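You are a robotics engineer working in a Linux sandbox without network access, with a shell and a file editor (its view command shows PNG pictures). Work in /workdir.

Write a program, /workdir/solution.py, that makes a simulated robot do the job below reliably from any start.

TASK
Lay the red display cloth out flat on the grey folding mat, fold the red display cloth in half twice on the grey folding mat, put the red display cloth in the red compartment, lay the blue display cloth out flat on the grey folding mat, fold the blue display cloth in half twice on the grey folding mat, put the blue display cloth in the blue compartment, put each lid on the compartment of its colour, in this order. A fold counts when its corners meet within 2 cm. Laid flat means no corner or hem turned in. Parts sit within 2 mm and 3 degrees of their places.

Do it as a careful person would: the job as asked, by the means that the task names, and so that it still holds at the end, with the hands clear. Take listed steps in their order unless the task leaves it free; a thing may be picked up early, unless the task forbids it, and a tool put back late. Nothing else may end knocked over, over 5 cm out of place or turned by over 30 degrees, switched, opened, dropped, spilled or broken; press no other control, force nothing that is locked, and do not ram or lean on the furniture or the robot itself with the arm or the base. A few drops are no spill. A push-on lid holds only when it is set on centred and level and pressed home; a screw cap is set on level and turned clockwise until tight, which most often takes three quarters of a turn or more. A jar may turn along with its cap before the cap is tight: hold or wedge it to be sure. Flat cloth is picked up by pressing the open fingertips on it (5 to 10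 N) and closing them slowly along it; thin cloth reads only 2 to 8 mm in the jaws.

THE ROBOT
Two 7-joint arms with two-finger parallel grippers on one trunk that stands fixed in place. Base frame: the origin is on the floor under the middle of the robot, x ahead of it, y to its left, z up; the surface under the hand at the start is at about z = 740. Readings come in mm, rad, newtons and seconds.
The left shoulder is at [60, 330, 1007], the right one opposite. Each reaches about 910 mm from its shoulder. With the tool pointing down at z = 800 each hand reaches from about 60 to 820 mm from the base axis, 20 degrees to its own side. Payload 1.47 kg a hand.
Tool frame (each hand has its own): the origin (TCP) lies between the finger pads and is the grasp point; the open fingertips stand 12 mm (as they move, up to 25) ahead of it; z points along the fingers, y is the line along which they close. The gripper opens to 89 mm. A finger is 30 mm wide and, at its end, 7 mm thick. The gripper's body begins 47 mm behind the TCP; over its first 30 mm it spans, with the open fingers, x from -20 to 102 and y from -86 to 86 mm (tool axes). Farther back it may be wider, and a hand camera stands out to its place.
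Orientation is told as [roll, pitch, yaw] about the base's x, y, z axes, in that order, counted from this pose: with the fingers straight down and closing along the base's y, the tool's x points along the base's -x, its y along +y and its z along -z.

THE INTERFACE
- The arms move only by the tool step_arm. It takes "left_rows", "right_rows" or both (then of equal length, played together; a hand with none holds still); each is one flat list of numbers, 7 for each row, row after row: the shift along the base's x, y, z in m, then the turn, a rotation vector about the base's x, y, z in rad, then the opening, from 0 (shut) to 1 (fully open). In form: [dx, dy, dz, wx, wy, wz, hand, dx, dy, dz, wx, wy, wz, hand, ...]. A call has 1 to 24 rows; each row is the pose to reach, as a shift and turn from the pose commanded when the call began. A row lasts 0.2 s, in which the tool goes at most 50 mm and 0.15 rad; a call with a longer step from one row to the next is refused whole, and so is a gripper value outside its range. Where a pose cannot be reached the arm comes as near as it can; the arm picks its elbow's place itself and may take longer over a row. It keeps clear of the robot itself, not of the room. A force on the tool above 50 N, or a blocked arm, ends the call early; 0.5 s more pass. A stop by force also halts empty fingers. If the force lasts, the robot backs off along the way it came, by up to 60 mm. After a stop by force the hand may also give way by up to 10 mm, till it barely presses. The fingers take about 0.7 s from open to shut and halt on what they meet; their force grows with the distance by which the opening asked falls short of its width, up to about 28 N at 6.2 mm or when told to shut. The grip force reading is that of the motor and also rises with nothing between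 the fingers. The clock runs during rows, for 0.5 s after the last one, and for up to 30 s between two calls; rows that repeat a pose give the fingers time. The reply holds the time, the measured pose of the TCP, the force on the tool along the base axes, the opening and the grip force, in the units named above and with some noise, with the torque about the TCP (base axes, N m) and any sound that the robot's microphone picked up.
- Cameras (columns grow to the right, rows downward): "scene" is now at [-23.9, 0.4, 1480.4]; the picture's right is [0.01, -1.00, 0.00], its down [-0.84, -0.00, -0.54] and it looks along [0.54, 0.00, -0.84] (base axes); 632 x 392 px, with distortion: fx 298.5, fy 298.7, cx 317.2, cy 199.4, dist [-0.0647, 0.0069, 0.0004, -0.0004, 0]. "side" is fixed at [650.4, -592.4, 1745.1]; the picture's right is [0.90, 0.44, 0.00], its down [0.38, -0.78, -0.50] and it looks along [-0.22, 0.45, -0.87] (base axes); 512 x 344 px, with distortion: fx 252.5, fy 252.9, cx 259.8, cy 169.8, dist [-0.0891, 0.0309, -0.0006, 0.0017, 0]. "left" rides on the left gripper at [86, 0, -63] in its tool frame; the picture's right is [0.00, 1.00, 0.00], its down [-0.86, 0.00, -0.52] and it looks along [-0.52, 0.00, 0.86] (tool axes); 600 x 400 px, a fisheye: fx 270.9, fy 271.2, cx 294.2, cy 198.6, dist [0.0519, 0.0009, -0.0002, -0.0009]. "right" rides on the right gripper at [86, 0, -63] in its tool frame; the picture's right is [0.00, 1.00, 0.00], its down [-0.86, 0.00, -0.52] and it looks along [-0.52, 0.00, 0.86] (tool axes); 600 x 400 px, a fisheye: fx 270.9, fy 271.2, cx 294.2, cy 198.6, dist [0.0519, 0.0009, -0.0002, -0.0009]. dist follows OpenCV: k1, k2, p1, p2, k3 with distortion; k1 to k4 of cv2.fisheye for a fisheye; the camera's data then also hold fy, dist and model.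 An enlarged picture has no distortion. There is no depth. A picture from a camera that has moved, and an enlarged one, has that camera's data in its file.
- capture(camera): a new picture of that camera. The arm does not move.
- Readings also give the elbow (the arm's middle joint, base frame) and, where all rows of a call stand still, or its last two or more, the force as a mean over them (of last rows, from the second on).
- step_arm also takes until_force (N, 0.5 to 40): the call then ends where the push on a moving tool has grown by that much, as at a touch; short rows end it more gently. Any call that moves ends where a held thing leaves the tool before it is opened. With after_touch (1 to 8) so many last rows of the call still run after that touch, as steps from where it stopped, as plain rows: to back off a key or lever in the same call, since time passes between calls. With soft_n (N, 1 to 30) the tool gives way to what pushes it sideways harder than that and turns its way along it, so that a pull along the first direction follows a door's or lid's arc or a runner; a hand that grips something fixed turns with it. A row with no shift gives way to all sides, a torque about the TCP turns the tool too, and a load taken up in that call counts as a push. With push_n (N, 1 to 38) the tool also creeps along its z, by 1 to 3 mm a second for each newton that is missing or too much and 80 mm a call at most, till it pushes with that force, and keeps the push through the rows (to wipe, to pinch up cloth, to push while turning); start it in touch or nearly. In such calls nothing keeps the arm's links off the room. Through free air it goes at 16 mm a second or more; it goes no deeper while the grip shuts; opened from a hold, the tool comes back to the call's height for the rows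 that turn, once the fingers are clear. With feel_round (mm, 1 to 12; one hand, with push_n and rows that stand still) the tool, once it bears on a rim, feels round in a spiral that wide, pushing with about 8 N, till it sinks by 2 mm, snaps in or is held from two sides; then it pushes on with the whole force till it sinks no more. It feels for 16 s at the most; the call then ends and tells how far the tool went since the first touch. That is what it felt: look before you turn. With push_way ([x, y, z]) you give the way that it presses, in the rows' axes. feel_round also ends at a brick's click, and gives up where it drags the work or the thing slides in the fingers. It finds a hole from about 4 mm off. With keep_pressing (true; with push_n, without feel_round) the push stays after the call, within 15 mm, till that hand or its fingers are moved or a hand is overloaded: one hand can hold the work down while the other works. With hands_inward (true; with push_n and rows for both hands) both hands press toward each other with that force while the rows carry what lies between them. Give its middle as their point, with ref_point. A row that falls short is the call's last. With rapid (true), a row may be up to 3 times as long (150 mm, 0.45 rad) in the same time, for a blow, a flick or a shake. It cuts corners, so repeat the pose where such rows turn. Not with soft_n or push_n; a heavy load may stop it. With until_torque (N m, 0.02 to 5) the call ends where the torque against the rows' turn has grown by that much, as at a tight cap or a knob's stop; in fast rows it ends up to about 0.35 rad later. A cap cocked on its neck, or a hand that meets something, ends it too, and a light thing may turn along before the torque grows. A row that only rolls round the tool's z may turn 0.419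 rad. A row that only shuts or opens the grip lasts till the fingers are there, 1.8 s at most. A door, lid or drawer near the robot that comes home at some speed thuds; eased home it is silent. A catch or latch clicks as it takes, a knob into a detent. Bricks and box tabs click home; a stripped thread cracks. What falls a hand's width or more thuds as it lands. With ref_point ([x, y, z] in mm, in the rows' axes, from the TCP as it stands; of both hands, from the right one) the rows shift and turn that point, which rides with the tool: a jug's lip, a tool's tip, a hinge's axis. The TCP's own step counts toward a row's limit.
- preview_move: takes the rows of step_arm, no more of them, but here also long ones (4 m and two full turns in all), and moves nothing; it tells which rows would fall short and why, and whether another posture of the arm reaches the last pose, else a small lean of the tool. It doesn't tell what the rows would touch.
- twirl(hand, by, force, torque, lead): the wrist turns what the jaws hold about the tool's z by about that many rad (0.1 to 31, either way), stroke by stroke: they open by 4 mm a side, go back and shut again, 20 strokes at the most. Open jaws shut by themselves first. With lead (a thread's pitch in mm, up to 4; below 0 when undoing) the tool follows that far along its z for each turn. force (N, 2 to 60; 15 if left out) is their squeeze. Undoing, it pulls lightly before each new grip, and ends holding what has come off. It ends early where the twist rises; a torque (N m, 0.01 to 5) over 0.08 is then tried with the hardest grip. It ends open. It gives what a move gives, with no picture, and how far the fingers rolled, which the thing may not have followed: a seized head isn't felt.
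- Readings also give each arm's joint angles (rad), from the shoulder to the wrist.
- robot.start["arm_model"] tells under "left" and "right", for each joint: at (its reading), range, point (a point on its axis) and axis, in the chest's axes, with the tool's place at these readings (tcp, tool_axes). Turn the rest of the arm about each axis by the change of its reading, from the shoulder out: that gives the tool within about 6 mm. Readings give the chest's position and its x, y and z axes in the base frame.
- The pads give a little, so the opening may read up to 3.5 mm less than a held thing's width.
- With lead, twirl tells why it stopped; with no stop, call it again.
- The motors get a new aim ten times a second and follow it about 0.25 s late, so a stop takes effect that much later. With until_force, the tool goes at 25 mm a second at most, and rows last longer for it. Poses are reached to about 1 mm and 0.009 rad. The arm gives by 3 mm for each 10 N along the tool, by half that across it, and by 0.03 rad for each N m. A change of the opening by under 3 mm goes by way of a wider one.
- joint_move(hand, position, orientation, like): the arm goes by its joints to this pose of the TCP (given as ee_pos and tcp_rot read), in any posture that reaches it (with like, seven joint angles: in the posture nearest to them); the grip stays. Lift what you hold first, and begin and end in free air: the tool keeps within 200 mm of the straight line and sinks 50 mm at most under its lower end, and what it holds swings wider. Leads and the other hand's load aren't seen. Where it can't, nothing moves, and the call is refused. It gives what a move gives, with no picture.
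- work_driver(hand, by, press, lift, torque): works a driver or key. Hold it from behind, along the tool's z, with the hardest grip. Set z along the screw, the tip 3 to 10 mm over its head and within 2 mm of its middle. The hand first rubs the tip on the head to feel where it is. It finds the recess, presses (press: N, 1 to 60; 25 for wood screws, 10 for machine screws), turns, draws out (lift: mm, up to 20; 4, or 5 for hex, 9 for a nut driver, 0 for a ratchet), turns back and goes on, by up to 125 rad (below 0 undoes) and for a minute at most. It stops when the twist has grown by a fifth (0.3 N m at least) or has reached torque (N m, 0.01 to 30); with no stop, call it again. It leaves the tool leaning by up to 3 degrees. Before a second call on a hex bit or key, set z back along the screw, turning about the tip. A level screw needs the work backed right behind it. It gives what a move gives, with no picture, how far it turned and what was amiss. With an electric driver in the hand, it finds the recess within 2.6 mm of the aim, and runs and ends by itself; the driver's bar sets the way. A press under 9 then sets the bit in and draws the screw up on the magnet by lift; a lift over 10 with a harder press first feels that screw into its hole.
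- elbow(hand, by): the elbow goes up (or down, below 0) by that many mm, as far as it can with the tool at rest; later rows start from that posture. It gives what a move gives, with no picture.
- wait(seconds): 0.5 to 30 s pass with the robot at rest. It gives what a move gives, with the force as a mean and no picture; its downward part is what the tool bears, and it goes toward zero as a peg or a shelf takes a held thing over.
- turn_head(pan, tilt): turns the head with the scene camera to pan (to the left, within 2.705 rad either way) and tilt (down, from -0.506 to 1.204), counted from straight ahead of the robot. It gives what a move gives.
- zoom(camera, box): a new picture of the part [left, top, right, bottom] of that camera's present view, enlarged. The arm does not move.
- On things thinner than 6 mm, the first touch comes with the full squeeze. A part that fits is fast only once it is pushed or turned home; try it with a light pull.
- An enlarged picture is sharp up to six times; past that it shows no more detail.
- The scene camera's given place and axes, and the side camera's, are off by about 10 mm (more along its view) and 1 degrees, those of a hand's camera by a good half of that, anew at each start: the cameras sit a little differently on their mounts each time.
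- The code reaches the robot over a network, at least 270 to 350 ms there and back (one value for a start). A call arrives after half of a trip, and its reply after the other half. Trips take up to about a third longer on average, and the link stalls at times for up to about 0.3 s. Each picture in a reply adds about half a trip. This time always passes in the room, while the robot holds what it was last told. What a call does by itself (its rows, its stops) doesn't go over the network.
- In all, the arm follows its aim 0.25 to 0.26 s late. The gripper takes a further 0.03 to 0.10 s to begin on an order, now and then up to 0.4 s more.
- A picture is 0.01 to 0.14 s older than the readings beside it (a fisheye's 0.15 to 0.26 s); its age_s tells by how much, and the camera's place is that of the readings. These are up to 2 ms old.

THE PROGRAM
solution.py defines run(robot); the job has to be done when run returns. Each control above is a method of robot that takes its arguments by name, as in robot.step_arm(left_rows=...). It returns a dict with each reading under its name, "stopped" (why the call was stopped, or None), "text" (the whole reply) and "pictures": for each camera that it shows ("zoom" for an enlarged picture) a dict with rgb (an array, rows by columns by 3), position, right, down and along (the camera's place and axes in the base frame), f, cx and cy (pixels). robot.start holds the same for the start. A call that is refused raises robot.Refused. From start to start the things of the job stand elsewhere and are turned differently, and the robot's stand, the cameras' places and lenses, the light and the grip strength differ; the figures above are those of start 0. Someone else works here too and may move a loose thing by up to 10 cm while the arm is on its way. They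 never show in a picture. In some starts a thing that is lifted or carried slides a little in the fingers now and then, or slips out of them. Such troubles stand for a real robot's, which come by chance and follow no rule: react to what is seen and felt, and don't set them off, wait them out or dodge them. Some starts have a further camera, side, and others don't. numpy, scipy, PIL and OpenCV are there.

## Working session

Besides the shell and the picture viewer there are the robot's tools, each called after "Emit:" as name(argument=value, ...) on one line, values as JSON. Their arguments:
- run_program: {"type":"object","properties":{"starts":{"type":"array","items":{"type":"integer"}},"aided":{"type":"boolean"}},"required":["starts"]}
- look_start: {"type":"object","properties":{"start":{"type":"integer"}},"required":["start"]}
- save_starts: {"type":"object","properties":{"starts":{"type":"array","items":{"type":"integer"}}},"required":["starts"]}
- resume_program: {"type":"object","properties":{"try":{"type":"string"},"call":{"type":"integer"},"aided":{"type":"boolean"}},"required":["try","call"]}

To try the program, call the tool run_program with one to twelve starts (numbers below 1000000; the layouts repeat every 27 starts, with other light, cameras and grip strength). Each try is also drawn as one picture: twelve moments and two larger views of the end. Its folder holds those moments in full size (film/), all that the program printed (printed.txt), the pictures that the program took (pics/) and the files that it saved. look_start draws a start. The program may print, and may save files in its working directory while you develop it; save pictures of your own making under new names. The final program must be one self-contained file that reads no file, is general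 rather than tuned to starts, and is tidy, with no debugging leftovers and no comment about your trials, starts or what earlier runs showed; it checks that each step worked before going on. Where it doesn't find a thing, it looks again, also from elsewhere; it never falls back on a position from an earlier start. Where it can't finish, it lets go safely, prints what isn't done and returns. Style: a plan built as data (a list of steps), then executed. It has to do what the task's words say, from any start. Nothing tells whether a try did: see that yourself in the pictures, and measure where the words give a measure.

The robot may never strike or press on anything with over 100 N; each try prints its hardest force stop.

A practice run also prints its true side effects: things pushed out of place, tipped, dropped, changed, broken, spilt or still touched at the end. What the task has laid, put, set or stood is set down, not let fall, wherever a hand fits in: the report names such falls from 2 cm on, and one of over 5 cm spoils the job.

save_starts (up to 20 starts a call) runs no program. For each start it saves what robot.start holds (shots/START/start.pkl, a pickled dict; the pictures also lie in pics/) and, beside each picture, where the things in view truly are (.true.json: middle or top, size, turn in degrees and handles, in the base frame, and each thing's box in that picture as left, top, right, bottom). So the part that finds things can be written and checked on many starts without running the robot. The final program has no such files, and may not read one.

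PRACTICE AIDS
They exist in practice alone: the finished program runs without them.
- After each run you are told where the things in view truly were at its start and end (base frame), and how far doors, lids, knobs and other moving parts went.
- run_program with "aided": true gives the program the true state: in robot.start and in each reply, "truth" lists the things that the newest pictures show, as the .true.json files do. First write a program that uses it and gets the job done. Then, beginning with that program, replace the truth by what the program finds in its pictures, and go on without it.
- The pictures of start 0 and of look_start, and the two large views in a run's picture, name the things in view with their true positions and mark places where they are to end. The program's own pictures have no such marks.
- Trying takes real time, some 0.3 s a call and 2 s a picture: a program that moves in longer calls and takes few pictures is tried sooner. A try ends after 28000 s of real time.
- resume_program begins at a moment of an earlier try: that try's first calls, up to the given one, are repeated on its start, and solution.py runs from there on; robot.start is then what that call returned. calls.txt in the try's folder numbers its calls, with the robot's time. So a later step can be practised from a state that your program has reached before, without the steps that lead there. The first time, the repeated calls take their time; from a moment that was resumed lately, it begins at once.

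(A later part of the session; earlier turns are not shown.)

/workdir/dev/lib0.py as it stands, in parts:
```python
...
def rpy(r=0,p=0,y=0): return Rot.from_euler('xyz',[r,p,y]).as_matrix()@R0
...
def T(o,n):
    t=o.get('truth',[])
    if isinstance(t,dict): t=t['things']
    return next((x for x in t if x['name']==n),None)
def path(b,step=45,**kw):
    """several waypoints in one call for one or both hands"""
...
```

View /workdir/pics/m.png

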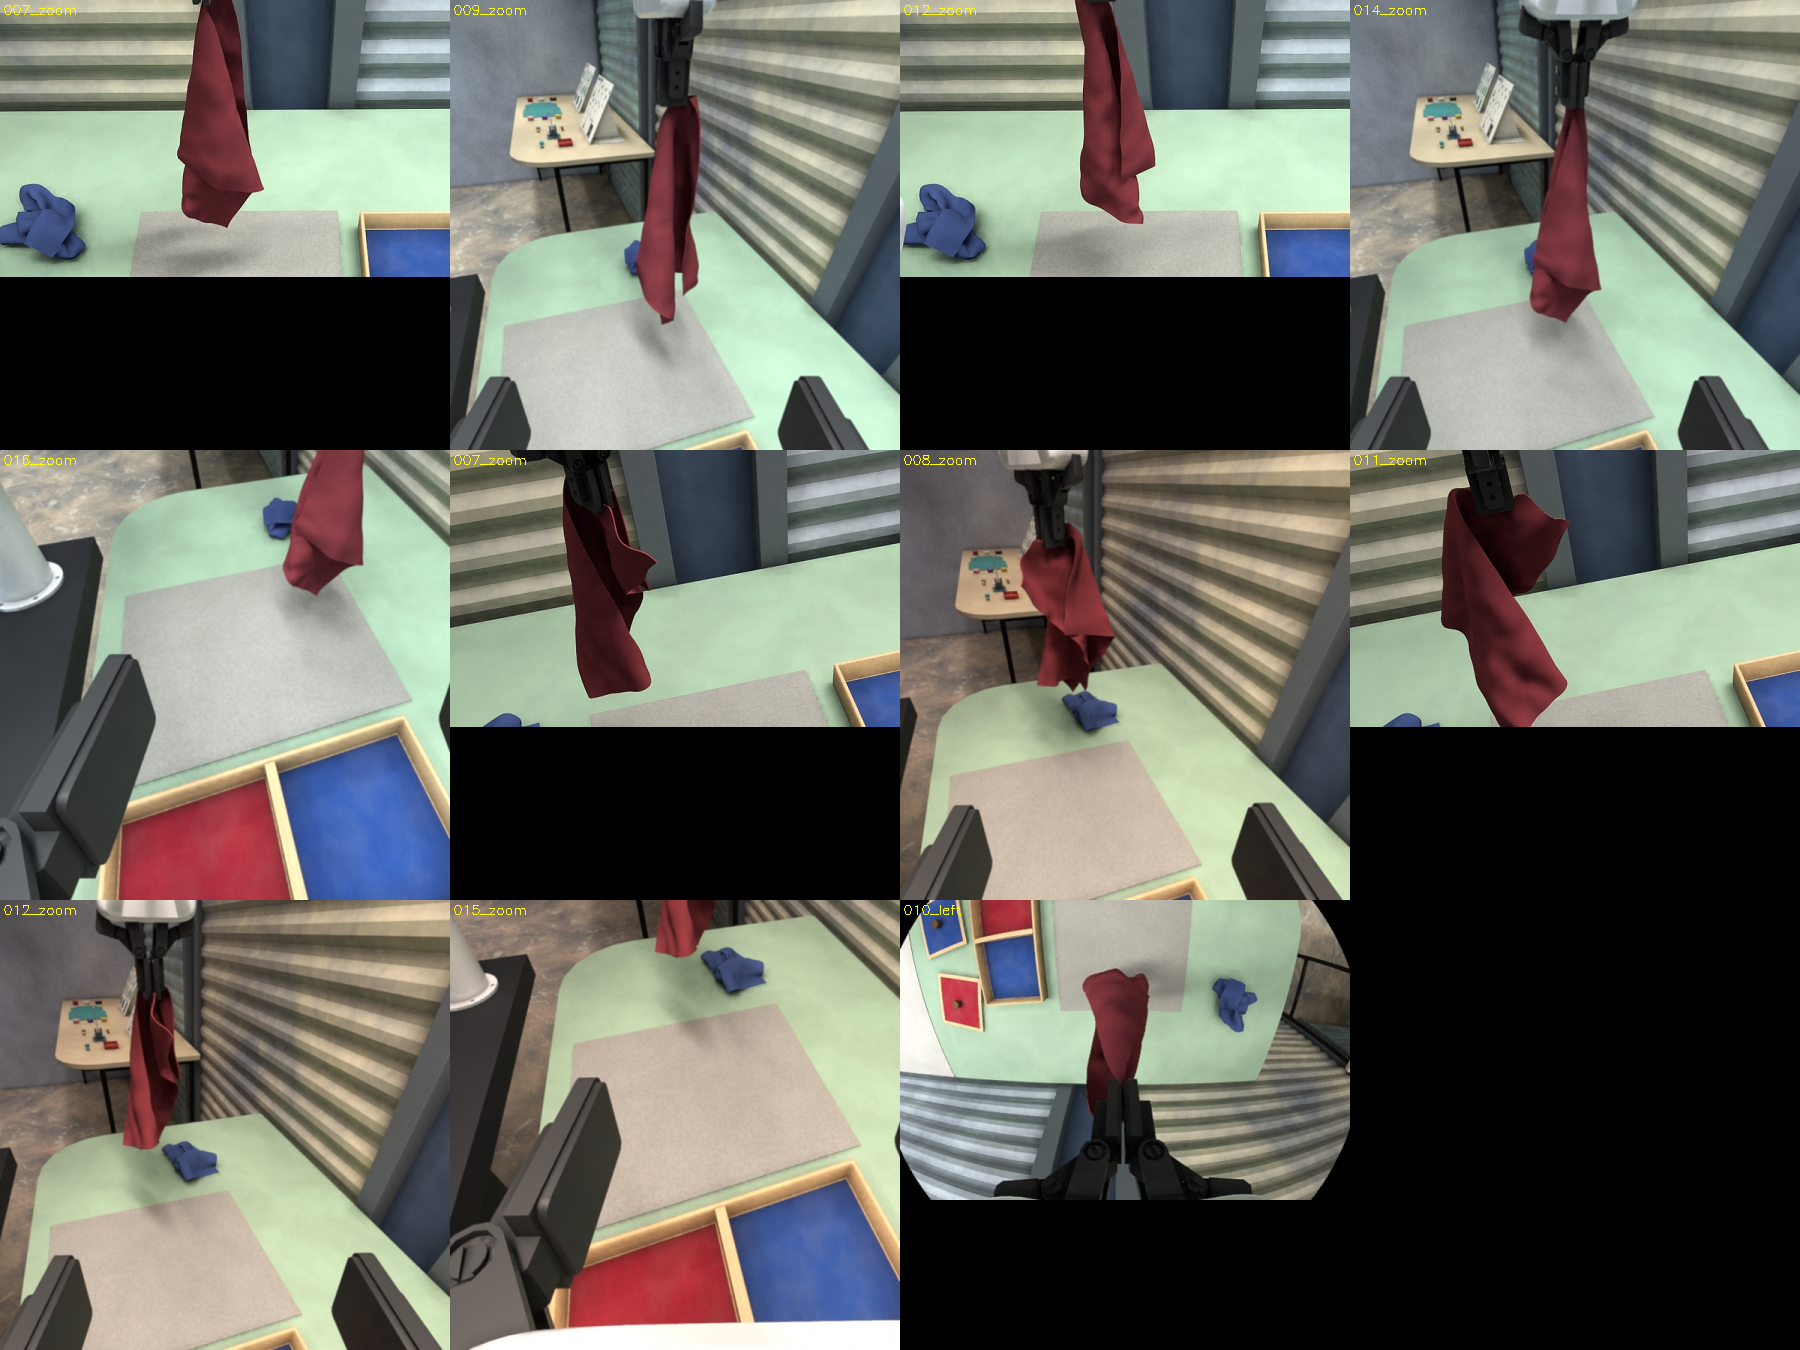

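```bash
cd /workdir && python3 - <<'E'
import pickle,numpy as np,sys
sys.path.insert(0,'dev')
from lib0 import rpy
for s in range(0,40):
    d=pickle.load(open(f'shots/{s}/start.pkl','rb'))
    out=[]
    for h in('left','right'):
        p=d['pictures'][h];R=rpy(*d[h+'_tcp_rot'])
        out+=[d[h+'_tcp_rot'],d[h+'_joint angles'][6],np.round(R.T@(p['position']-d[h+'_ee_pos']),1),p['f'],p['rgb'].shape[:2]]
    if s<20:print(s,*out,d['pictures']['scene']['f'])
E
cat > dev/motion.py <<'E'
import numpy as np
import cv2
from scipy.optimize import least_squares
from scipy.spatial.transform import Rotation

HANDS = ("left", "right")
SIDE = {"left": 1.0, "right": -1.0}
FULL_OPENING = 89.0
ROW_TIME = 0.2
ROW_TURN = 0.14
ROWS_PER_CALL = 24
WRIST_BEHIND, WRIST_ASIDE, WRIST_REACH = 247.0, 76.0, 634.0


class Setback(Exception):
    """A step did not work out."""


def unit(v):
    v = np.asarray(v, float)
    return v / max(np.linalg.norm(v), 1e-9)


def heading(v):
    return float(np.arctan2(v[1], v[0]))


def towards(angle):
    return np.array([np.cos(angle), np.sin(angle)])


def across(v):
    return np.array([-v[1], v[0]])


def wrap(angle, period=2 * np.pi):
    return (angle + period / 2) % period - period / 2


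class Pose:
    """A tool pose. facing is the bearing of the camera's side of the hand, counted on without wrapping;
    lean is the way the fingers point off the vertical, its length the angle."""

    def __init__(self, xy, z, facing, lean=(0.0, 0.0), opening=0.0):
        self.xy, self.z, self.facing = np.array(xy, float), float(z), float(facing)
        self.lean, self.opening = np.array(lean, float), float(opening)

    def but(self, **changes):
        return Pose(**{**vars(self), **changes})

    def blend(self, other, t):
        return Pose(**{name: value + t * (getattr(other, name) - value) for name, value in vars(self).items()})

    @property
    def position(self):
        return np.array([*self.xy, self.z])

    @property
    def rotation(self):
        return Rotation.from_rotvec([self.lean[1], -self.lean[0], 0]) * Rotation.from_euler("xz", [np.pi, self.facing])


class Arms:
    """Moves the two hands along waypoints and keeps track of what they were told."""

    def __init__(self, robot):
        self.robot = robot
        self.reading = robot.start
        chest = np.array(robot.start["chest position"])
        self.shoulder = {hand: chest + robot.start["arm_model"][hand]["point"][0] for hand in HANDS}
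        self.pose = {}
        for hand in HANDS:
            roll = SIDE[hand] * self.reading[hand + "_joint angles"][6]
            self.pose[hand] = self.measured(hand, self.bearing(hand, self.reading[hand + "_ee_pos"][:2]) + roll)

    def bearing(self, hand, xy):
        return heading(xy - self.shoulder[hand][:2])

    def width(self, hand):
        return self.reading[hand + "_grip_width"]

    def force(self, hand):
        return np.array(self.reading[hand + "_ft_force"])

    def tool_frame(self, hand):
        turn = Rotation.from_euler("xyz", self.reading[hand + "_tcp_rot"]) * Rotation.from_euler("y", np.pi)
        return np.array(self.reading[hand + "_ee_pos"], float), turn

    def measured(self, hand, near_facing=None):
        position, turn = self.tool_frame(hand)
        fingers = turn.apply([0, 0, 1])
        lean = unit(fingers[:2]) * np.arccos(np.clip(-fingers[2], -1, 1))
        facing = heading((Rotation.from_rotvec([-lean[1], lean[0], 0]) * turn).apply([1, 0, 0]))
        near = self.pose[hand].facing if near_facing is None else near_facing
        return Pose(position[:2], position[2], near + wrap(facing - near), lean, self.width(hand))

    def stretch(self, hand, pose):
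        """How far the wrist would be beyond its comfortable reach, in mm."""
        fingers = pose.rotation.apply([0, 0, 1])
        arm = pose.position - WRIST_BEHIND * fingers - self.shoulder[hand]
        along = arm @ fingers
        return np.hypot(along, np.linalg.norm(arm - along * fingers) - WRIST_ASIDE) - WRIST_REACH

    def reachable(self, hand, pose):
        """The pose, leaning outward as much as the arm needs to get there."""
        outward = towards(self.bearing(hand, pose.xy))
        for _ in range(60):
            if self.stretch(hand, pose) <= 0:
                break
            pose = pose.but(lean=pose.lean + 0.02 * outward)
        return pose

    def facing_for(self, hand, xy, facing, period=np.pi, near=None):
        """Of the facings that are alike up to the period, the nearest one that the wrist can take."""
        near = self.pose[hand].facing if near is None else near
        options = facing + period * np.arange(-8, 9)
        options = options[np.abs(options - self.bearing(hand, xy)) <= max(2.5, period / 2)]
        return float(options[np.argmin(np.abs(options - near))])

    def sample(self, paths, speed, least_rows):
        rows = {hand: [] for hand in paths}
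        last = {hand: self.pose[hand] for hand in paths}
        for index in range(max(map(len, paths.values()))):
            goal = {hand: self.reachable(hand, path[min(index, len(path) - 1)]) for hand, path in paths.items()}
            count = least_rows
            for hand in paths:
                a, b = last[hand], goal[hand]
                turn = np.hypot(b.facing - a.facing, np.linalg.norm(b.lean - a.lean))
                count = max(count, np.linalg.norm(b.position - a.position) / (speed * ROW_TIME), turn / ROW_TURN)
            count = int(np.ceil(count))
            while True:
                leg = {hand: [self.reachable(hand, last[hand].blend(goal[hand], k / count)) for k in range(count + 1)]
                       for hand in paths}
                if all((b.rotation * a.rotation.inv()).magnitude() < 0.149
                       for poses in leg.values() for a, b in zip(poses, poses[1:])):
                    break
                count += 1
            for hand in paths:
                rows[hand] += leg[hand][1:]
            last = goal
        return rows

    def move(self, paths, speed=230.0, least_rows=1, **options):
        """Plays the hands' waypoints together. Returns why the move ended early, or None."""
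        rows = self.sample(paths, speed, least_rows)
        for first in range(0, max(map(len, rows.values())), ROWS_PER_CALL):
            part = {hand: poses[first:first + ROWS_PER_CALL] for hand, poses in rows.items()}
            arguments = {hand + "_rows": [number for pose in poses for number in self.row(hand, pose)]
                         for hand, poses in part.items()}
            self.reading = self.robot.step_arm(**arguments, **options)
            trouble = self.reading["stopped"] or ("out of reach" if "out of reach" in self.reading["text"] else None)
            for hand, poses in part.items():
                drifted = trouble or "push_n" in options
                self.pose[hand] = self.measured(hand, poses[len(poses) // 2].facing).but(opening=poses[-1].opening) if drifted else poses[-1]
            if trouble:
                return trouble
        return None

    def row(self, hand, pose):
        start = self.pose[hand]
        shift = (pose.position - start.position) / 1000
        turn = (pose.rotation * start.rotation.inv()).as_rotvec()
        return [*map(float, shift), *map(float, turn), float(np.clip(pose.opening / FULL_OPENING, 0, 1))]
E
cat > dev/spy.py <<'E'

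# ---------------- development harness ----------------
import time as _time, pickle as _pickle, os as _os, json as _json
cv2.setNumThreads(1)
class Spy:
    def __init__(s,robot):
        s._r=robot;s.start=robot.start;s.Refused=robot.Refused;s.n=0;s.truth={};s.t0=_time.time();s.last=robot.start;s._truth(robot.start)
        try: s.id=int(_os.getcwd().split('start')[-1].split('_')[0])
        except Exception: s.id=0
    def _truth(s,o):
        t=o.get('truth',[])
        if isinstance(t,dict): t=t['things']
        for x in t: s.truth[x['name']]=x
        return t
    def __getattr__(s,name):
        def f(**k):
            t=_time.time();o=getattr(s._r,name)(**k);s.n+=1
            opts={a:b for a,b in k.items() if not a.endswith('_rows')}
            line='#%d %s %s r%.0f t%s'%(s.n,name,opts or '',_time.time()-s.t0,o.get('time_s',''))
            if 'left_ee_pos' in o:
                s.last=o
                for h in('left','right'):
                    if h+'_rows' in k or k.get('hand')==h: line+=' | %s n%d %s F%s w%.1f g%.0f j7 %.1f'%(h[0].upper(),len(k.get(h+'_rows',[]))//7,o[h+'_ee_pos'],o[h+'_ft_force'],o[h+'_grip_width'],o[h+'_grasp_force'],o[h+'_joint angles'][6])
                ex=[l for l in o['text'].split('\n') if not l.startswith(('left_','right_','chest','head','time_s','left joints','right joints'))]
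                if ex: line+=' !! '+' / '.join(ex)
            print(line.replace(', ',','),flush=True)
            if o.get('pictures'):
                tr=s._truth(o)
                for c,p in o['pictures'].items():
                    cv2.imwrite('p%03d.png'%s.n,p['rgb'][:,:,::-1])
                    _pickle.dump(dict(pic={a:b for a,b in p.items() if a!='rgb'},cam=k.get('camera'),truth=tr,reading={a:b for a,b in s.last.items() if a not in('pictures','truth','text')}),open('p%03d.pkl'%s.n,'wb'))
            return o
        return f
E
cat > dev/exp1.py <<'E'
def aim(r,A,cam,P,half):
    p=r.start['pictures'][cam];M=np.array([p['right'],p['down'],p['along']]);pos=p['position']
    if cam in HANDS:
        t,R=A.tool_frame(cam);pos=t+R.apply([86,0,-63]);M=R.apply([[0,1,0],[-.857,0,-.516],[-.516,0,.857]])
    v=M@(np.array(P)-pos);rr=np.hypot(v[0],v[1])
    if p['model']=='fisheye': th=np.arctan2(rr,v[2]);u=v[:2]/rr*th*(1+p['dist'][0]*th*th)
    else: u=v[:2]/v[2];u=u*(1+p['dist'][0]*(u@u))
    x,y=u*p['f']+[p['cx'],p['cy']];H,W=p['rgb'].shape[:2];half=half*p['f']/np.linalg.norm(v)
    x=np.clip(x,10,W-10);y=np.clip(y,10,H-10)
    return r.zoom(camera=cam,box=[int(max(0,x-half)),int(max(0,y-half)),int(min(W,x+half)),int(min(H,y+half))])
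ZT=769.
def run(robot):
    r=Spy(robot);A=Arms(r);mat=np.array(r.truth['grey folding mat']['top']);m=mat[:2]
    N='red display cloth'
    def oc():
        t=r.truth[N];c=np.array(t['own_corners']);print('   TRUTH',c.tolist(),t['lies_open'],'sides',np.round(np.linalg.norm(c-np.roll(c,1,0),axis=1)),'top',t['top_z']);return c,np.array(t['centre'])
    park={h:Pose([380,SIDE[h]*420+m[1]],1000,0,opening=45) for h in HANDS}
    def pinch(ps,mode):
        A.move({h:[p.but(z=max(850,A.pose[h].z-100)),p.but(z=ZT+8)] for h,p in ps.items()})
        if mode==0:
            A.move({h:[p.but(z=p.z-2.5)] for h,p in ps.items()},speed=25)
            A.move({h:[p.but(z=p.z-2.5+.6,xy=p.xy+[1.5,0],opening=0)] for h,p in ps.items()},least_rows=7)
        else:
            A.move({h:[p.but(z=p.z-2.5)] for h,p in ps.items()},speed=25)
            A.move({h:[p.but(z=p.z-2.5,opening=0)] for h,p in ps.items()})
        A.move({h:[A.pose[h],A.pose[h].but(z=ZT+25)] for h,p in ps.items()},speed=80)
        ok={h:A.width(h)>.6 for h in ps};print('   PINCH',mode,ok);return all(ok.values())
    mode=r.id%2
    A.move({h:[park[h]] for h in HANDS})
    for k in range(4):
        aim(r,A,'scene',r.truth[N]['centre'],150);c,cen=oc()
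        a=c[np.argsort(-np.linalg.norm((c-cen)[:,:2],axis=1))[k//2]];u=unit((a-cen)[:2]);g=a[:2]-u*20
        if pinch({'left':Pose(g,ZT-2,A.facing_for('left',g,heading(u)),opening=45)},mode):break
    x0=m[0]-90;P=A.pose['left']
    A.move({'left':[P.but(z=1150),P.but(xy=[x0,m[1]-150],z=1150),P.but(xy=[x0,m[1]-130],z=1080),P.but(xy=[x0,m[1]+210],z=800)]})
    for k in range(3):
        aim(r,A,'scene',[x0,m[1],742],200);c,cen=oc()
        i=np.argmin(np.linalg.norm(c[:,:2]-A.pose['left'].xy,axis=1));ax=unit((c[(i+2)%4]-c[i])[:2])
        b=max((c[(i+1)%4],c[(i+3)%4]),key=lambda q:abs(across(ax)@(q-cen)[:2])+2*q[2])
        u=unit(unit((b-cen)[:2])+unit((b-c[i])[:2]));g=b[:2]-u*18
        if pinch({'right':Pose(g,ZT,A.facing_for('right',g,heading(u),near=-.8),opening=45)},mode):break
    def stretch_lay(d0):
        L,R=A.pose['left'],A.pose['right'];yc=m[1]-np.clip(m[1],-15,15)
        def both(x,z,d,**k): return {h:A.pose[h].but(xy=[x,yc+SIDE[h]*d/2],z=z,lean=(0,0),facing=f[h],**k) for h in HANDS}
        rot=wrap(np.pi/2-heading(L.xy-R.xy));f={h:A.pose[h].facing+rot for h in HANDS}
        def mv(ws,**k): return A.move({h:[w[h] for w in ws] for h in HANDS},**k)
        mv([{h:A.pose[h].but(z=900) for h in HANDS},both(min(m[0],520),1070,d0)])
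        mv([both(min(m[0],520),1070,380)],until_force=3,speed=60)
        d=np.linalg.norm(A.pose['left'].xy-A.pose['right'].xy);print('   SPAN',d);d-=8
        aim(r,A,'scene',[min(m[0],520),yc,920],200);oc()
        xe=m[0]-160
        mv([both(xe+330,1050,d),both(xe+300,980,d),both(xe+60,800,d),both(xe,ZT+6,d)],speed=200)
        mv([both(xe,ZT+6,d,opening=40),both(xe-10,ZT+60,d+30,opening=40),{h:park[h].but(facing=f[h],z=900,xy=[m[0]-50,m[1]+SIDE[h]*330]) for h in HANDS}])
        aim(r,A,'scene',mat,200);return oc()
    c,cen=stretch_lay(150)
    for rep in range(2):
        i=max(range(4),key=lambda i:abs(unit((c[i]-c[i-1])[:2])[1])*200+(c[i][0]+c[i-1][0])/2*(.3)+np.linalg.norm(c[i]-c[i-1]))
        pr=sorted([c[i][:2],c[i-1][:2]],key=lambda q:-q[1]);e=unit(pr[0]-pr[1]);n=across(e);n*=np.sign(n@(cen[:2]-pr[0]))
        kind=(r.id//2)%3;ps={}
        for h,q in zip(HANDS,pr):
            s=SIDE[h]
            if kind==0: g=q-s*e*14+n*28;fa=heading(s*e)
            elif kind==1: g=q-s*e*28+n*12;fa=heading(n)
            else: g=q-s*e*17+n*17;fa=heading(s*e-n)
            ps[h]=Pose(g,ZT,A.facing_for(h,g,fa,near=heading(e)-np.pi/2+s*.7),opening=40)
        print('   KIND',kind,[p.xy for p in ps.values()])
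        if not pinch(ps,mode):
            A.move({h:[A.pose[h].but(z=ZT+6),A.pose[h].but(z=ZT+6,opening=40),A.pose[h].but(z=850,opening=40),park[h]] for h in HANDS})
            aim(r,A,'scene',mat,200);c,cen=oc();continue
        c,cen=stretch_lay(170)
E
cat dev/motion.py dev/spy.py dev/exp1.py > solution.py
```

```text
0 [0.0, 0.0, 0.0] -2.581 [ 87.6  -0.3 -64.4] 270.9 (400, 600) [0.0, 0.0, 0.0] -2.461 [ 87.1   0.4 -62.8] 270.9 (400, 600) 298.5
1 [0.0, 0.0, 0.0] -2.567 [ 85.6   0.2 -64.2] 270.9 (400, 600) [0.0, -0.002, -0.002] -2.604 [ 85.5  -0.3 -63. ] 270.9 (400, 600) 353.8
2 [0.0, 0.0, 0.0] -2.731 [ 85.7  -0.9 -64. ] 270.9 (400, 600) [0.0, 0.0, 0.0] -2.484 [ 86.1  -1.  -62.8] 270.9 (400, 600) 289.2
3 [0.0, 0.0, 0.0] -2.513 [ 85.2  -0.7 -64.6] 270.9 (400, 600) [0.0, 0.0, 0.0] -2.438 [ 85.9  -0.7 -62.6] 270.9 (400, 600) 340.1
4 [0.0, 0.0, 0.0] -2.698 [ 85.6  -1.1 -64. ] 270.9 (400, 600) [0.0, 0.0, 0.0] -2.466 [ 86.   -1.  -62.9] 270.9 (400, 600) 328.9
5 [0.0, 0.0, 0.0] -2.644 [ 85.4  -0.5 -64.2] 270.9 (400, 600) [0.0, 0.0, 0.0] -2.419 [ 86.   -0.6 -62.8] 270.9 (400, 600) 272.4
6 [-0.001, 0.0, 0.0] -2.512 [ 86.2   1.  -64.5] 270.9 (400, 600) [0.0, 0.0, 0.0] -2.552 [ 85.8   0.7 -62.8] 270.9 (400, 600) 284.8
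7 [0.0, 0.0, 0.0] -2.71 [ 86.4   1.  -64.6] 270.9 (400, 600) [0.0, 0.0, 0.0] 2.323 [ 85.7   0.7 -62.7] 270.9 (400, 600) 327.5
8 [0.0, -0.002, 0.002] -2.531 [ 85.9   1.2 -64.8] 270.9 (400, 600) [0.0, -0.002, 0.0] -2.435 [ 85.4   0.9 -62.9] 270.9 (400, 600) 281.8
9 [0.0, 0.0, 0.0] -2.594 [ 86.6   1.  -64. ] 270.9 (400, 600) [0.0, 0.0, 0.0] -2.423 [ 86.3   0.7 -62.8] 270.9 (400, 600) 355.7
10 [0.0, 0.0, 0.0] -2.707 [ 85.6  -0.6 -64.1] 270.9 (400, 600) [0.0, -0.002, 0.0] -2.44 [ 85.8  -0.5 -63. ] 270.9 (400, 600) 283.8
11 [0.0, 0.0, 0.0] -2.714 [ 84.9   0.4 -64.4] 270.9 (400, 600) [0.0, 0.0, 0.0] -2.482 [ 85.2  -0.2 -62.6] 270.9 (400, 600) 350.9
12 [0.0, 0.0, 0.0] -2.653 [ 85.5   0.8 -64. ] 270.9 (400, 600) [0.0, -0.002, 0.0] -2.416 [ 85.5   0.3 -63.3] 270.9 (400, 600) 327.0
13 [0.0, 0.0, 0.0] -2.536 [ 87.2   0.3 -64.3] 270.9 (400, 600) [0.0, 0.0, 0.0] -2.601 [ 86.7   0.9 -62.5] 270.9 (400, 600) 302.3
14 [0.0, 0.0, 0.0] -2.621 [ 86.8  -0.6 -63.9] 270.9 (400, 600) [0.0, -0.002, 0.0] -2.429 [ 86.9  -0.3 -62.9] 270.9 (400, 600) 286.1
15 [0.0, 0.0, 0.0] -2.525 [ 86.1  -1.3 -64.6] 270.9 (400, 600) [0.0, 0.0, 0.002] -2.428 [ 86.5  -1.  -62.7] 270.9 (400, 600) 326.9
16 [0.0, 0.0, 0.0] -2.595 [ 86.3  -1.2 -64.4] 270.9 (400, 600) [0.0, 0.0, 0.0] 2.276 [ 86.6  -0.7 -63. ] 270.9 (400, 600) 332.5
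17 [0.0, 0.0, 0.0] -2.688 [ 87.2   0.3 -64.4] 270.9 (400, 600) [0.0, 0.0, 0.0] 2.313 [ 87.    0.6 -62.8] 270.9 (400, 600) 295.9
18 [0.0, 0.0, 0.002] -2.381 [ 87.5  -0.  -64.5] 270.9 (400, 600) [0.0, 0.0, 0.0] -2.595 [ 86.9   0.4 -62.8] 270.9 (400, 600) 290.9
19 [0.0, 0.0, 0.0] -2.456 [ 85.3  -1.  -64.5] 270.9 (400, 600) [0.0, 0.0, 0.0] 2.091 [ 85.8  -1.3 -62.7] 270.9 (400, 600) 314.4
```

Emit:
run_program(starts=[0,1,2,3,4,5,6,7,8,9,14,19], aided=true)

```text
start 0: the program ran to its end; ended at 128 s after 40 calls; force stops 0; side effects: none; picture: runs/005_start0/film.png
truly, at the start (base frame, mm): red display cloth middle [363.0, 347.0, 761.0], its own corners [[402.0, 351.0, 743.0], [421.0, 288.0, 744.0], [406.0, 251.0, 743.0], [281.0, 377.0, 742.0]], 24% lying open; grey folding mat top [440.0, 86.0, 742.0], turned -90.0 degrees; red compartment top [337.0, -197.0, 746.0], turned -90.0 degrees; blue display cloth middle [593.0, 396.0, 760.0], its own corners [[571.0, 419.0, 741.0], [584.0, 476.0, 759.0], [686.0, 464.0, 745.0], [531.0, 369.0, 760.0]], 22% lying open; blue compartment top [513.0, -197.0, 746.0], turned -90.0 degrees; red box lid middle [592.0, -411.0, 756.0], turned 166.0 degrees; blue box lid middle [346.0, -426.0, 756.0], turned -175.0 degrees; cloth box middle [425.0, -197.0, 762.0], turned -90.0 degrees
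truly, at the end (base frame, mm): red display cloth middle [335.0, 92.0, 748.0], its own corners [[345.0, -61.0, 750.0], [404.0, 18.0, 743.0], [369.0, 137.0, 764.0], [415.0, 178.0, 743.0]], 45% lying open; grey folding mat top [440.0, 86.0, 742.0], turned -90.0 degrees; red compartment top [337.0, -197.0, 746.0], turned -90.0 degrees; blue display cloth middle [593.0, 396.0, 760.0], its own corners [[571.0, 419.0, 741.0], [584.0, 476.0, 759.0], [686.0, 464.0, 745.0], [531.0, 369.0, 760.0]], 22% lying open; blue compartment top [513.0, -197.0, 746.0], turned -90.0 degrees; red box lid middle [592.0, -411.0, 756.0], turned 166.0 degrees; blue box lid middle [346.0, -426.0, 756.0], turned -175.0 degrees; cloth box middle [425.0, -197.0, 762.0], turned -90.0 degrees
, [410.0, 169.0, 845.0], [459.0, 187.0, 983.0]] 0.13 sides [205. 183. 173. 148.] top 1061.0
#28 step_arm  r203 t89.8 | L n17 [280.2,146.2,777.5] F[1.5,0.2,6.8] w2.5 g28 j7 2.2 | R n17 [281.0,-7.4,775.8] F[0.4,-0.6,0.7] w2.4 g28 j7 2.6
#29 step_arm  r212 t94.9 | L n10 [390.1,415.9,898.9] F[-0.3,-0.4,0.0] w44.5 g0 j7 1.4 | R n10 [390.5,-240.8,897.7] F[-0.4,0.4,0.7] w44.3 g0 j7 1.8
#30 zoom {'camera': 'scene','box': [220,135,356,271]} r213 t
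   TRUTH [[305.0, -16.0, 753.0], [483.0, 12.0, 743.0], [447.0, 139.0, 750.0], [344.0, 189.0, 747.0]] 0.62 sides [209. 180. 132. 115.] top 767.0
   KIND 0 [array([368.89016704, 170.01370008]), array([335.12314016,  -7.47964632])]
#31 step_arm  r218 t101.9 | L n24 [366.5,166.2,775.4] F[-0.2,-0.3,0.5] w39.9 g0 j7 1.9 | R n24 [337.9,-6.6,777.4] F[0.3,-0.7,0.9] w41.0 g0 j7 -0.5
#32 step_arm  r223 t103.4 | L n3 [370.3,167.0,769.0] F[-1.8,0.3,9.4] w40.4 g1 j7 1.9 | R n3 [337.4,-6.2,767.5] F[1.1,0.3,2.9] w41.0 g0 j7 -0.5
#33 step_arm  r258 t111.9 | L n7 [373.0,167.2,769.9] F[0.8,-0.5,7.4] w7.4 g11 j7 1.9 | R n7 [338.6,-6.8,768.8] F[0.7,1.3,3.1] w2.6 g28 j7 -0.5
#34 step_arm  r266 t113.9 | L n3 [370.3,168.0,792.0] F[-0.6,-0.3,-0.6] w3.3 g27 j7 1.8 | R n3 [336.6,-7.4,794.5] F[0.4,-0.1,0.2] w2.6 g28 j7 -0.5
   PINCH 0 {'left': True, 'right': True}
#35 step_arm  r276 t116.4 | L n8 [441.6,156.1,1071.4] F[0.1,0.0,-0.8] w3.3 g27 j7 2.0 | R n8 [443.6,-13.2,1069.4] F[0.0,-0.4,-0.5] w2.6 g27 j7 -0.9
#36 step_arm {'until_force': 3} r281 t118.1 | L n9 [440.2,165.7,1068.3] F[0.5,-2.7,0.1] w3.3 g28 j7 1.9 | R n9 [440.9,-23.7,1069.9] F[-0.2,2.2,0.6] w2.6 g28 j7 -0.9 !! stopped in row 2 (left hand): the force on the tool changed by as much as was asked; the commanded pose now lies on the row's line,as far along as the tool got
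   SPAN 189.40129355418878
#37 zoom {'camera': 'scene','box': [207,82,370,245]} r283 t
   TRUTH [[430.0, -57.0, 964.0], [440.0, 34.0, 937.0], [468.0, 147.0, 978.0], [402.0, 180.0, 949.0]] 0.18 sides [239.  95. 123.  79.] top 1056.0
#38 step_arm  r297 t123.0 | L n17 [281.9,161.6,774.1] F[1.0,0.1,2.0] w3.3 g28 j7 2.1 | R n17 [279.7,-18.7,775.7] F[-0.8,1.1,0.8] w2.6 g28 j7 -0.6
#39 step_arm  r303 t127.0 | L n10 [389.5,417.2,898.0] F[-0.2,1.2,-0.1] w44.0 g0 j7 1.4 | R n10 [392.4,-244.4,901.5] F[0.1,0.0,-0.2] w44.9 g0 j7 -1.2
#40 zoom {'camera': 'scene','box': [220,135,356,271]} r304 t
   TRUTH [[345.0, -61.0, 750.0], [404.0, 18.0, 743.0], [369.0, 137.0, 764.0], [415.0, 178.0, 743.0]] 0.45 sides [249.  99. 126.  65.] top 772.0

start 1: the program ran to its end; ended at 104 s after 45 calls; force stops 2, the hardest at 60 N; side effects: none; picture: runs/005_start1/film.png
truly, at the start (base frame, mm): red display cloth middle [380.0, 241.0, 761.0], its own corners [[408.0, 240.0, 741.0], [431.0, 178.0, 755.0], [381.0, 147.0, 741.0], [429.0, 313.0, 741.0]], 20% lying open; grey folding mat top [490.0, -64.0, 742.0], turned -90.0 degrees; red compartment top [387.0, -347.0, 746.0], turned -90.0 degrees; blue display cloth middle [625.0, 241.0, 758.0], its own corners [[593.0, 259.0, 743.0], [595.0, 328.0, 754.0], [597.0, 331.0, 743.0], [695.0, 175.0, 742.0]], 27% lying open; blue compartment top [563.0, -347.0, 746.0], turned -90.0 degrees; red box lid middle [632.0, -575.0, 756.0], turned 83.0 degrees; blue box lid middle [403.0, -572.0, 756.0], turned -116.0 degrees; cloth box middle [475.0, -347.0, 762.0], turned -90.0 degrees
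truly, at the end (base frame, mm): red display cloth middle [405.0, -52.0, 749.0], its own corners [[472.0, 107.0, 742.0], [344.0, 30.0, 749.0], [307.0, -171.0, 743.0], [536.0, -140.0, 743.0]], 70% lying open; grey folding mat top [490.0, -64.0, 742.0], turned -90.0 degrees; red compartment top [387.0, -348.0, 746.0], turned -90.0 degrees; blue display cloth middle [616.0, 241.0, 755.0], its own corners [[593.0, 259.0, 741.0], [590.0, 328.0, 758.0], [594.0, 332.0, 742.0], [687.0, 175.0, 743.0]], 26% lying open; blue compartment top [563.0, -347.0, 746.0], turned -90.0 degrees; red box lid middle [632.0, -575.0, 756.0], turned 83.0 degrees; blue box lid middle [403.0, -572.0, 756.0], turned -116.0 degrees; cloth box middle [475.0, -348.0, 762.0], turned -90.0 degrees
 so far: 2,the hardest at 60 N
#35 zoom {'camera': 'scene','box': [207,123,364,280]} r214 t
   TRUTH [[571.0, 155.0, 752.0], [567.0, 199.0, 741.0], [433.0, 108.0, 756.0], [475.0, 181.0, 759.0]] 0.34 sides [100.  46. 163.  84.] top 777.0
   KIND 0 [array([539.68771531, 214.29833668]), array([428.85129853, 139.02882976])]
#36 step_arm  r218 t84.4 | L n17 [541.2,224.5,776.0] F[0.0,18.4,-0.5] w39.6 g0 j7 0.8 | R n17 [436.3,131.9,773.8] F[-0.3,-18.2,1.3] w39.6 g0 j7 0.4 !! stops so far: 2,the hardest at 60 N
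#37 step_arm  r222 t85.9 | L n3 [541.5,223.8,767.6] F[-1.2,16.5,2.7] w39.6 g0 j7 0.8 | R n3 [435.8,131.4,765.8] F[1.0,-17.7,4.0] w40.1 g1 j7 0.4 !! stops so far: 2,the hardest at 60 N
#38 step_arm  r234 t88.5 | L n1 [542.2,224.6,768.6] F[-1.8,18.6,6.4] w3.8 g28 j7 0.8 | R n1 [435.7,132.5,767.5] F[0.2,-16.7,4.8] w3.0 g28 j7 0.4 !! stops so far: 2,the hardest at 60 N
#39 step_arm  r239 t90.2 | L n3 [540.7,224.4,792.7] F[-1.7,16.4,-0.3] w3.8 g28 j7 0.8 | R n3 [436.0,131.6,790.3] F[1.5,-16.6,-0.1] w2.2 g28 j7 0.4 !! stops so far: 2,the hardest at 60 N
   PINCH 1 {'left': True, 'right': True}
#40 step_arm  r250 t93.2 | L n11 [481.8,24.4,1068.0] F[-17.1,-9.0,1.4] w3.8 g28 j7 2.2 | R n11 [494.9,-126.8,1068.5] F[17.4,9.2,-1.3] w2.2 g28 j7 -1.1 !! stops so far: 2,the hardest at 60 N
#41 step_arm {'until_force': 3} r254 t94.5 | L n9 [481.3,24.1,1068.4] F[-0.2,0.1,-0.4] w3.8 g28 j7 2.2 | R n9 [495.4,-127.1,1068.7] F[0.1,0.0,1.1] w2.2 g28 j7 -1.1 !! stops so far: 2,the hardest at 60 N / stopped in row 1 (left hand): the force on the tool changed by as much as was asked (hand on the other arm); the commanded pose now lies on the row's line,as far along as the tool got
   SPAN 151.85601733220847
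#42 zoom {'camera': 'scene','box': [180,63,365,248]} r256 t
   TRUTH [[519.0, 83.0, 888.0], [489.0, 29.0, 1035.0], [495.0, -130.0, 1072.0], [427.0, -127.0, 843.0]] 0.16 sides [234. 159. 163. 239.] top 1072.0
#43 step_arm  r268 t99.3 | L n17 [324.0,24.8,775.1] F[-16.0,6.8,8.1] w3.8 g28 j7 2.5 | R n17 [336.3,-126.6,774.4] F[16.7,-6.3,-5.2] w2.2 g28 j7 -0.9 !! stops so far: 2,the hardest at 60 N
#44 step_arm  r275 t103.0 | L n10 [441.8,266.7,899.2] F[-0.7,0.5,-0.1] w44.7 g0 j7 1.8 | R n10 [438.7,-396.9,900.6] F[0.2,-0.8,0.0] w45.7 g0 j7 -1.7 !! stops so far: 2,the hardest at 60 N
#45 zoom {'camera': 'scene','box': [207,123,364,280]} r276 t
   TRUTH [[472.0, 107.0, 742.0], [344.0, 30.0, 749.0], [307.0, -171.0, 743.0], [536.0, -140.0, 743.0]] 0.7 sides [255. 150. 204. 231.] top 777.0

start 2: the simulator could not run this start; take another

start 3: the program ran to its end; ended at 103 s after 39 calls; force stops 0; side effects: none; picture: runs/005_start3/film.png
truly, at the start (base frame, mm): red display cloth middle [576.0, 318.0, 758.0], its own corners [[615.0, 292.0, 742.0], [563.0, 242.0, 741.0], [526.0, 226.0, 741.0], [557.0, 434.0, 742.0]], 32% lying open; grey folding mat top [640.0, 36.0, 742.0], turned -90.0 degrees; red compartment top [537.0, -247.0, 746.0], turned -90.0 degrees; blue display cloth middle [762.0, 299.0, 765.0], its own corners [[738.0, 319.0, 741.0], [751.0, 379.0, 761.0], [799.0, 397.0, 741.0], [715.0, 245.0, 796.0]], 17% lying open; blue compartment top [713.0, -247.0, 746.0], turned -90.0 degrees; red box lid middle [779.0, -524.0, 756.0], turned -88.0 degrees; blue box lid middle [535.0, -494.0, 756.0], turned -101.0 degrees; cloth box middle [625.0, -247.0, 762.0], turned -90.0 degrees
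truly, at the end (base frame, mm): red display cloth middle [506.0, -29.0, 752.0], its own corners [[606.0, -64.0, 754.0], [581.0, -85.0, 744.0], [470.0, -62.0, 746.0], [463.0, 113.0, 744.0]], 35% lying open; grey folding mat top [640.0, 36.0, 742.0], turned -90.0 degrees; red compartment top [537.0, -247.0, 746.0], turned -90.0 degrees; blue display cloth middle [762.0, 299.0, 765.0], its own corners [[738.0, 319.0, 741.0], [751.0, 379.0, 761.0], [799.0, 397.0, 741.0], [715.0, 245.0, 796.0]], 17% lying open; blue compartment top [713.0, -247.0, 746.0], turned -90.0 degrees; red box lid middle [779.0, -524.0, 756.0], turned -88.0 degrees; blue box lid middle [535.0, -494.0, 756.0], turned -101.0 degrees; cloth box middle [625.0, -247.0, 762.0], turned -90.0 degrees
2.0], [505.0, -74.0, 1031.0], [502.0, 117.0, 1042.0]] 0.27 sides [209. 101. 109. 191.] top 1061.0
#27 step_arm  r203 t71.2 | L n20 [481.1,104.0,773.7] F[0.7,-1.6,-0.2] w2.2 g28 j7 0.5 | R n20 [482.0,-61.8,777.3] F[2.1,2.2,3.4] w5.4 g28 j7 0.5
#28 step_arm  r213 t75.4 | L n10 [591.1,368.3,899.5] F[0.1,-0.3,0.3] w44.4 g0 j7 -0.1 | R n10 [592.4,-296.9,898.6] F[-0.7,0.4,-0.8] w44.3 g0 j7 -0.0
#29 zoom {'camera': 'scene','box': [207,131,344,268]} r214 t
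   TRUTH [[608.0, -58.0, 754.0], [582.0, -98.0, 751.0], [471.0, -86.0, 745.0], [460.0, 119.0, 744.0]] 0.37 sides [231.  48. 112. 205.] top 774.0
   KIND 1 [array([473.48304253,  91.68319996]), array([481.48248104, -57.39724504])]
#30 step_arm  r218 t78.8 | L n9 [474.7,93.3,776.1] F[0.8,-0.1,0.0] w40.1 g0 j7 0.6 | R n9 [481.5,-61.1,774.9] F[-0.4,-0.8,0.1] w39.5 g0 j7 0.5
#31 step_arm  r222 t80.3 | L n3 [475.2,92.8,768.5] F[-1.0,0.5,5.1] w40.1 g1 j7 0.6 | R n3 [482.5,-60.2,769.2] F[-2.1,-0.4,7.0] w39.5 g1 j7 0.5
#32 step_arm  r241 t86.2 | L n1 [476.3,91.3,769.2] F[0.1,-2.8,3.7] w3.8 g8 j7 0.6 | R n1 [484.5,-55.9,771.3] F[1.3,4.2,7.2] w7.4 g22 j7 0.5
#33 step_arm  r248 t87.7 | L n3 [474.3,91.7,792.6] F[0.0,-1.9,0.2] w3.8 g8 j7 0.6 | R n3 [481.5,-58.8,792.7] F[-0.1,2.6,0.5] w6.4 g20 j7 0.5
   PINCH 1 {'left': True, 'right': True}
#34 step_arm  r260 t90.5 | L n7 [519.8,100.0,1068.3] F[0.8,-11.9,0.6] w3.5 g28 j7 0.5 | R n7 [516.8,-59.4,1069.2] F[-0.7,12.4,-0.6] w6.6 g21 j7 0.5
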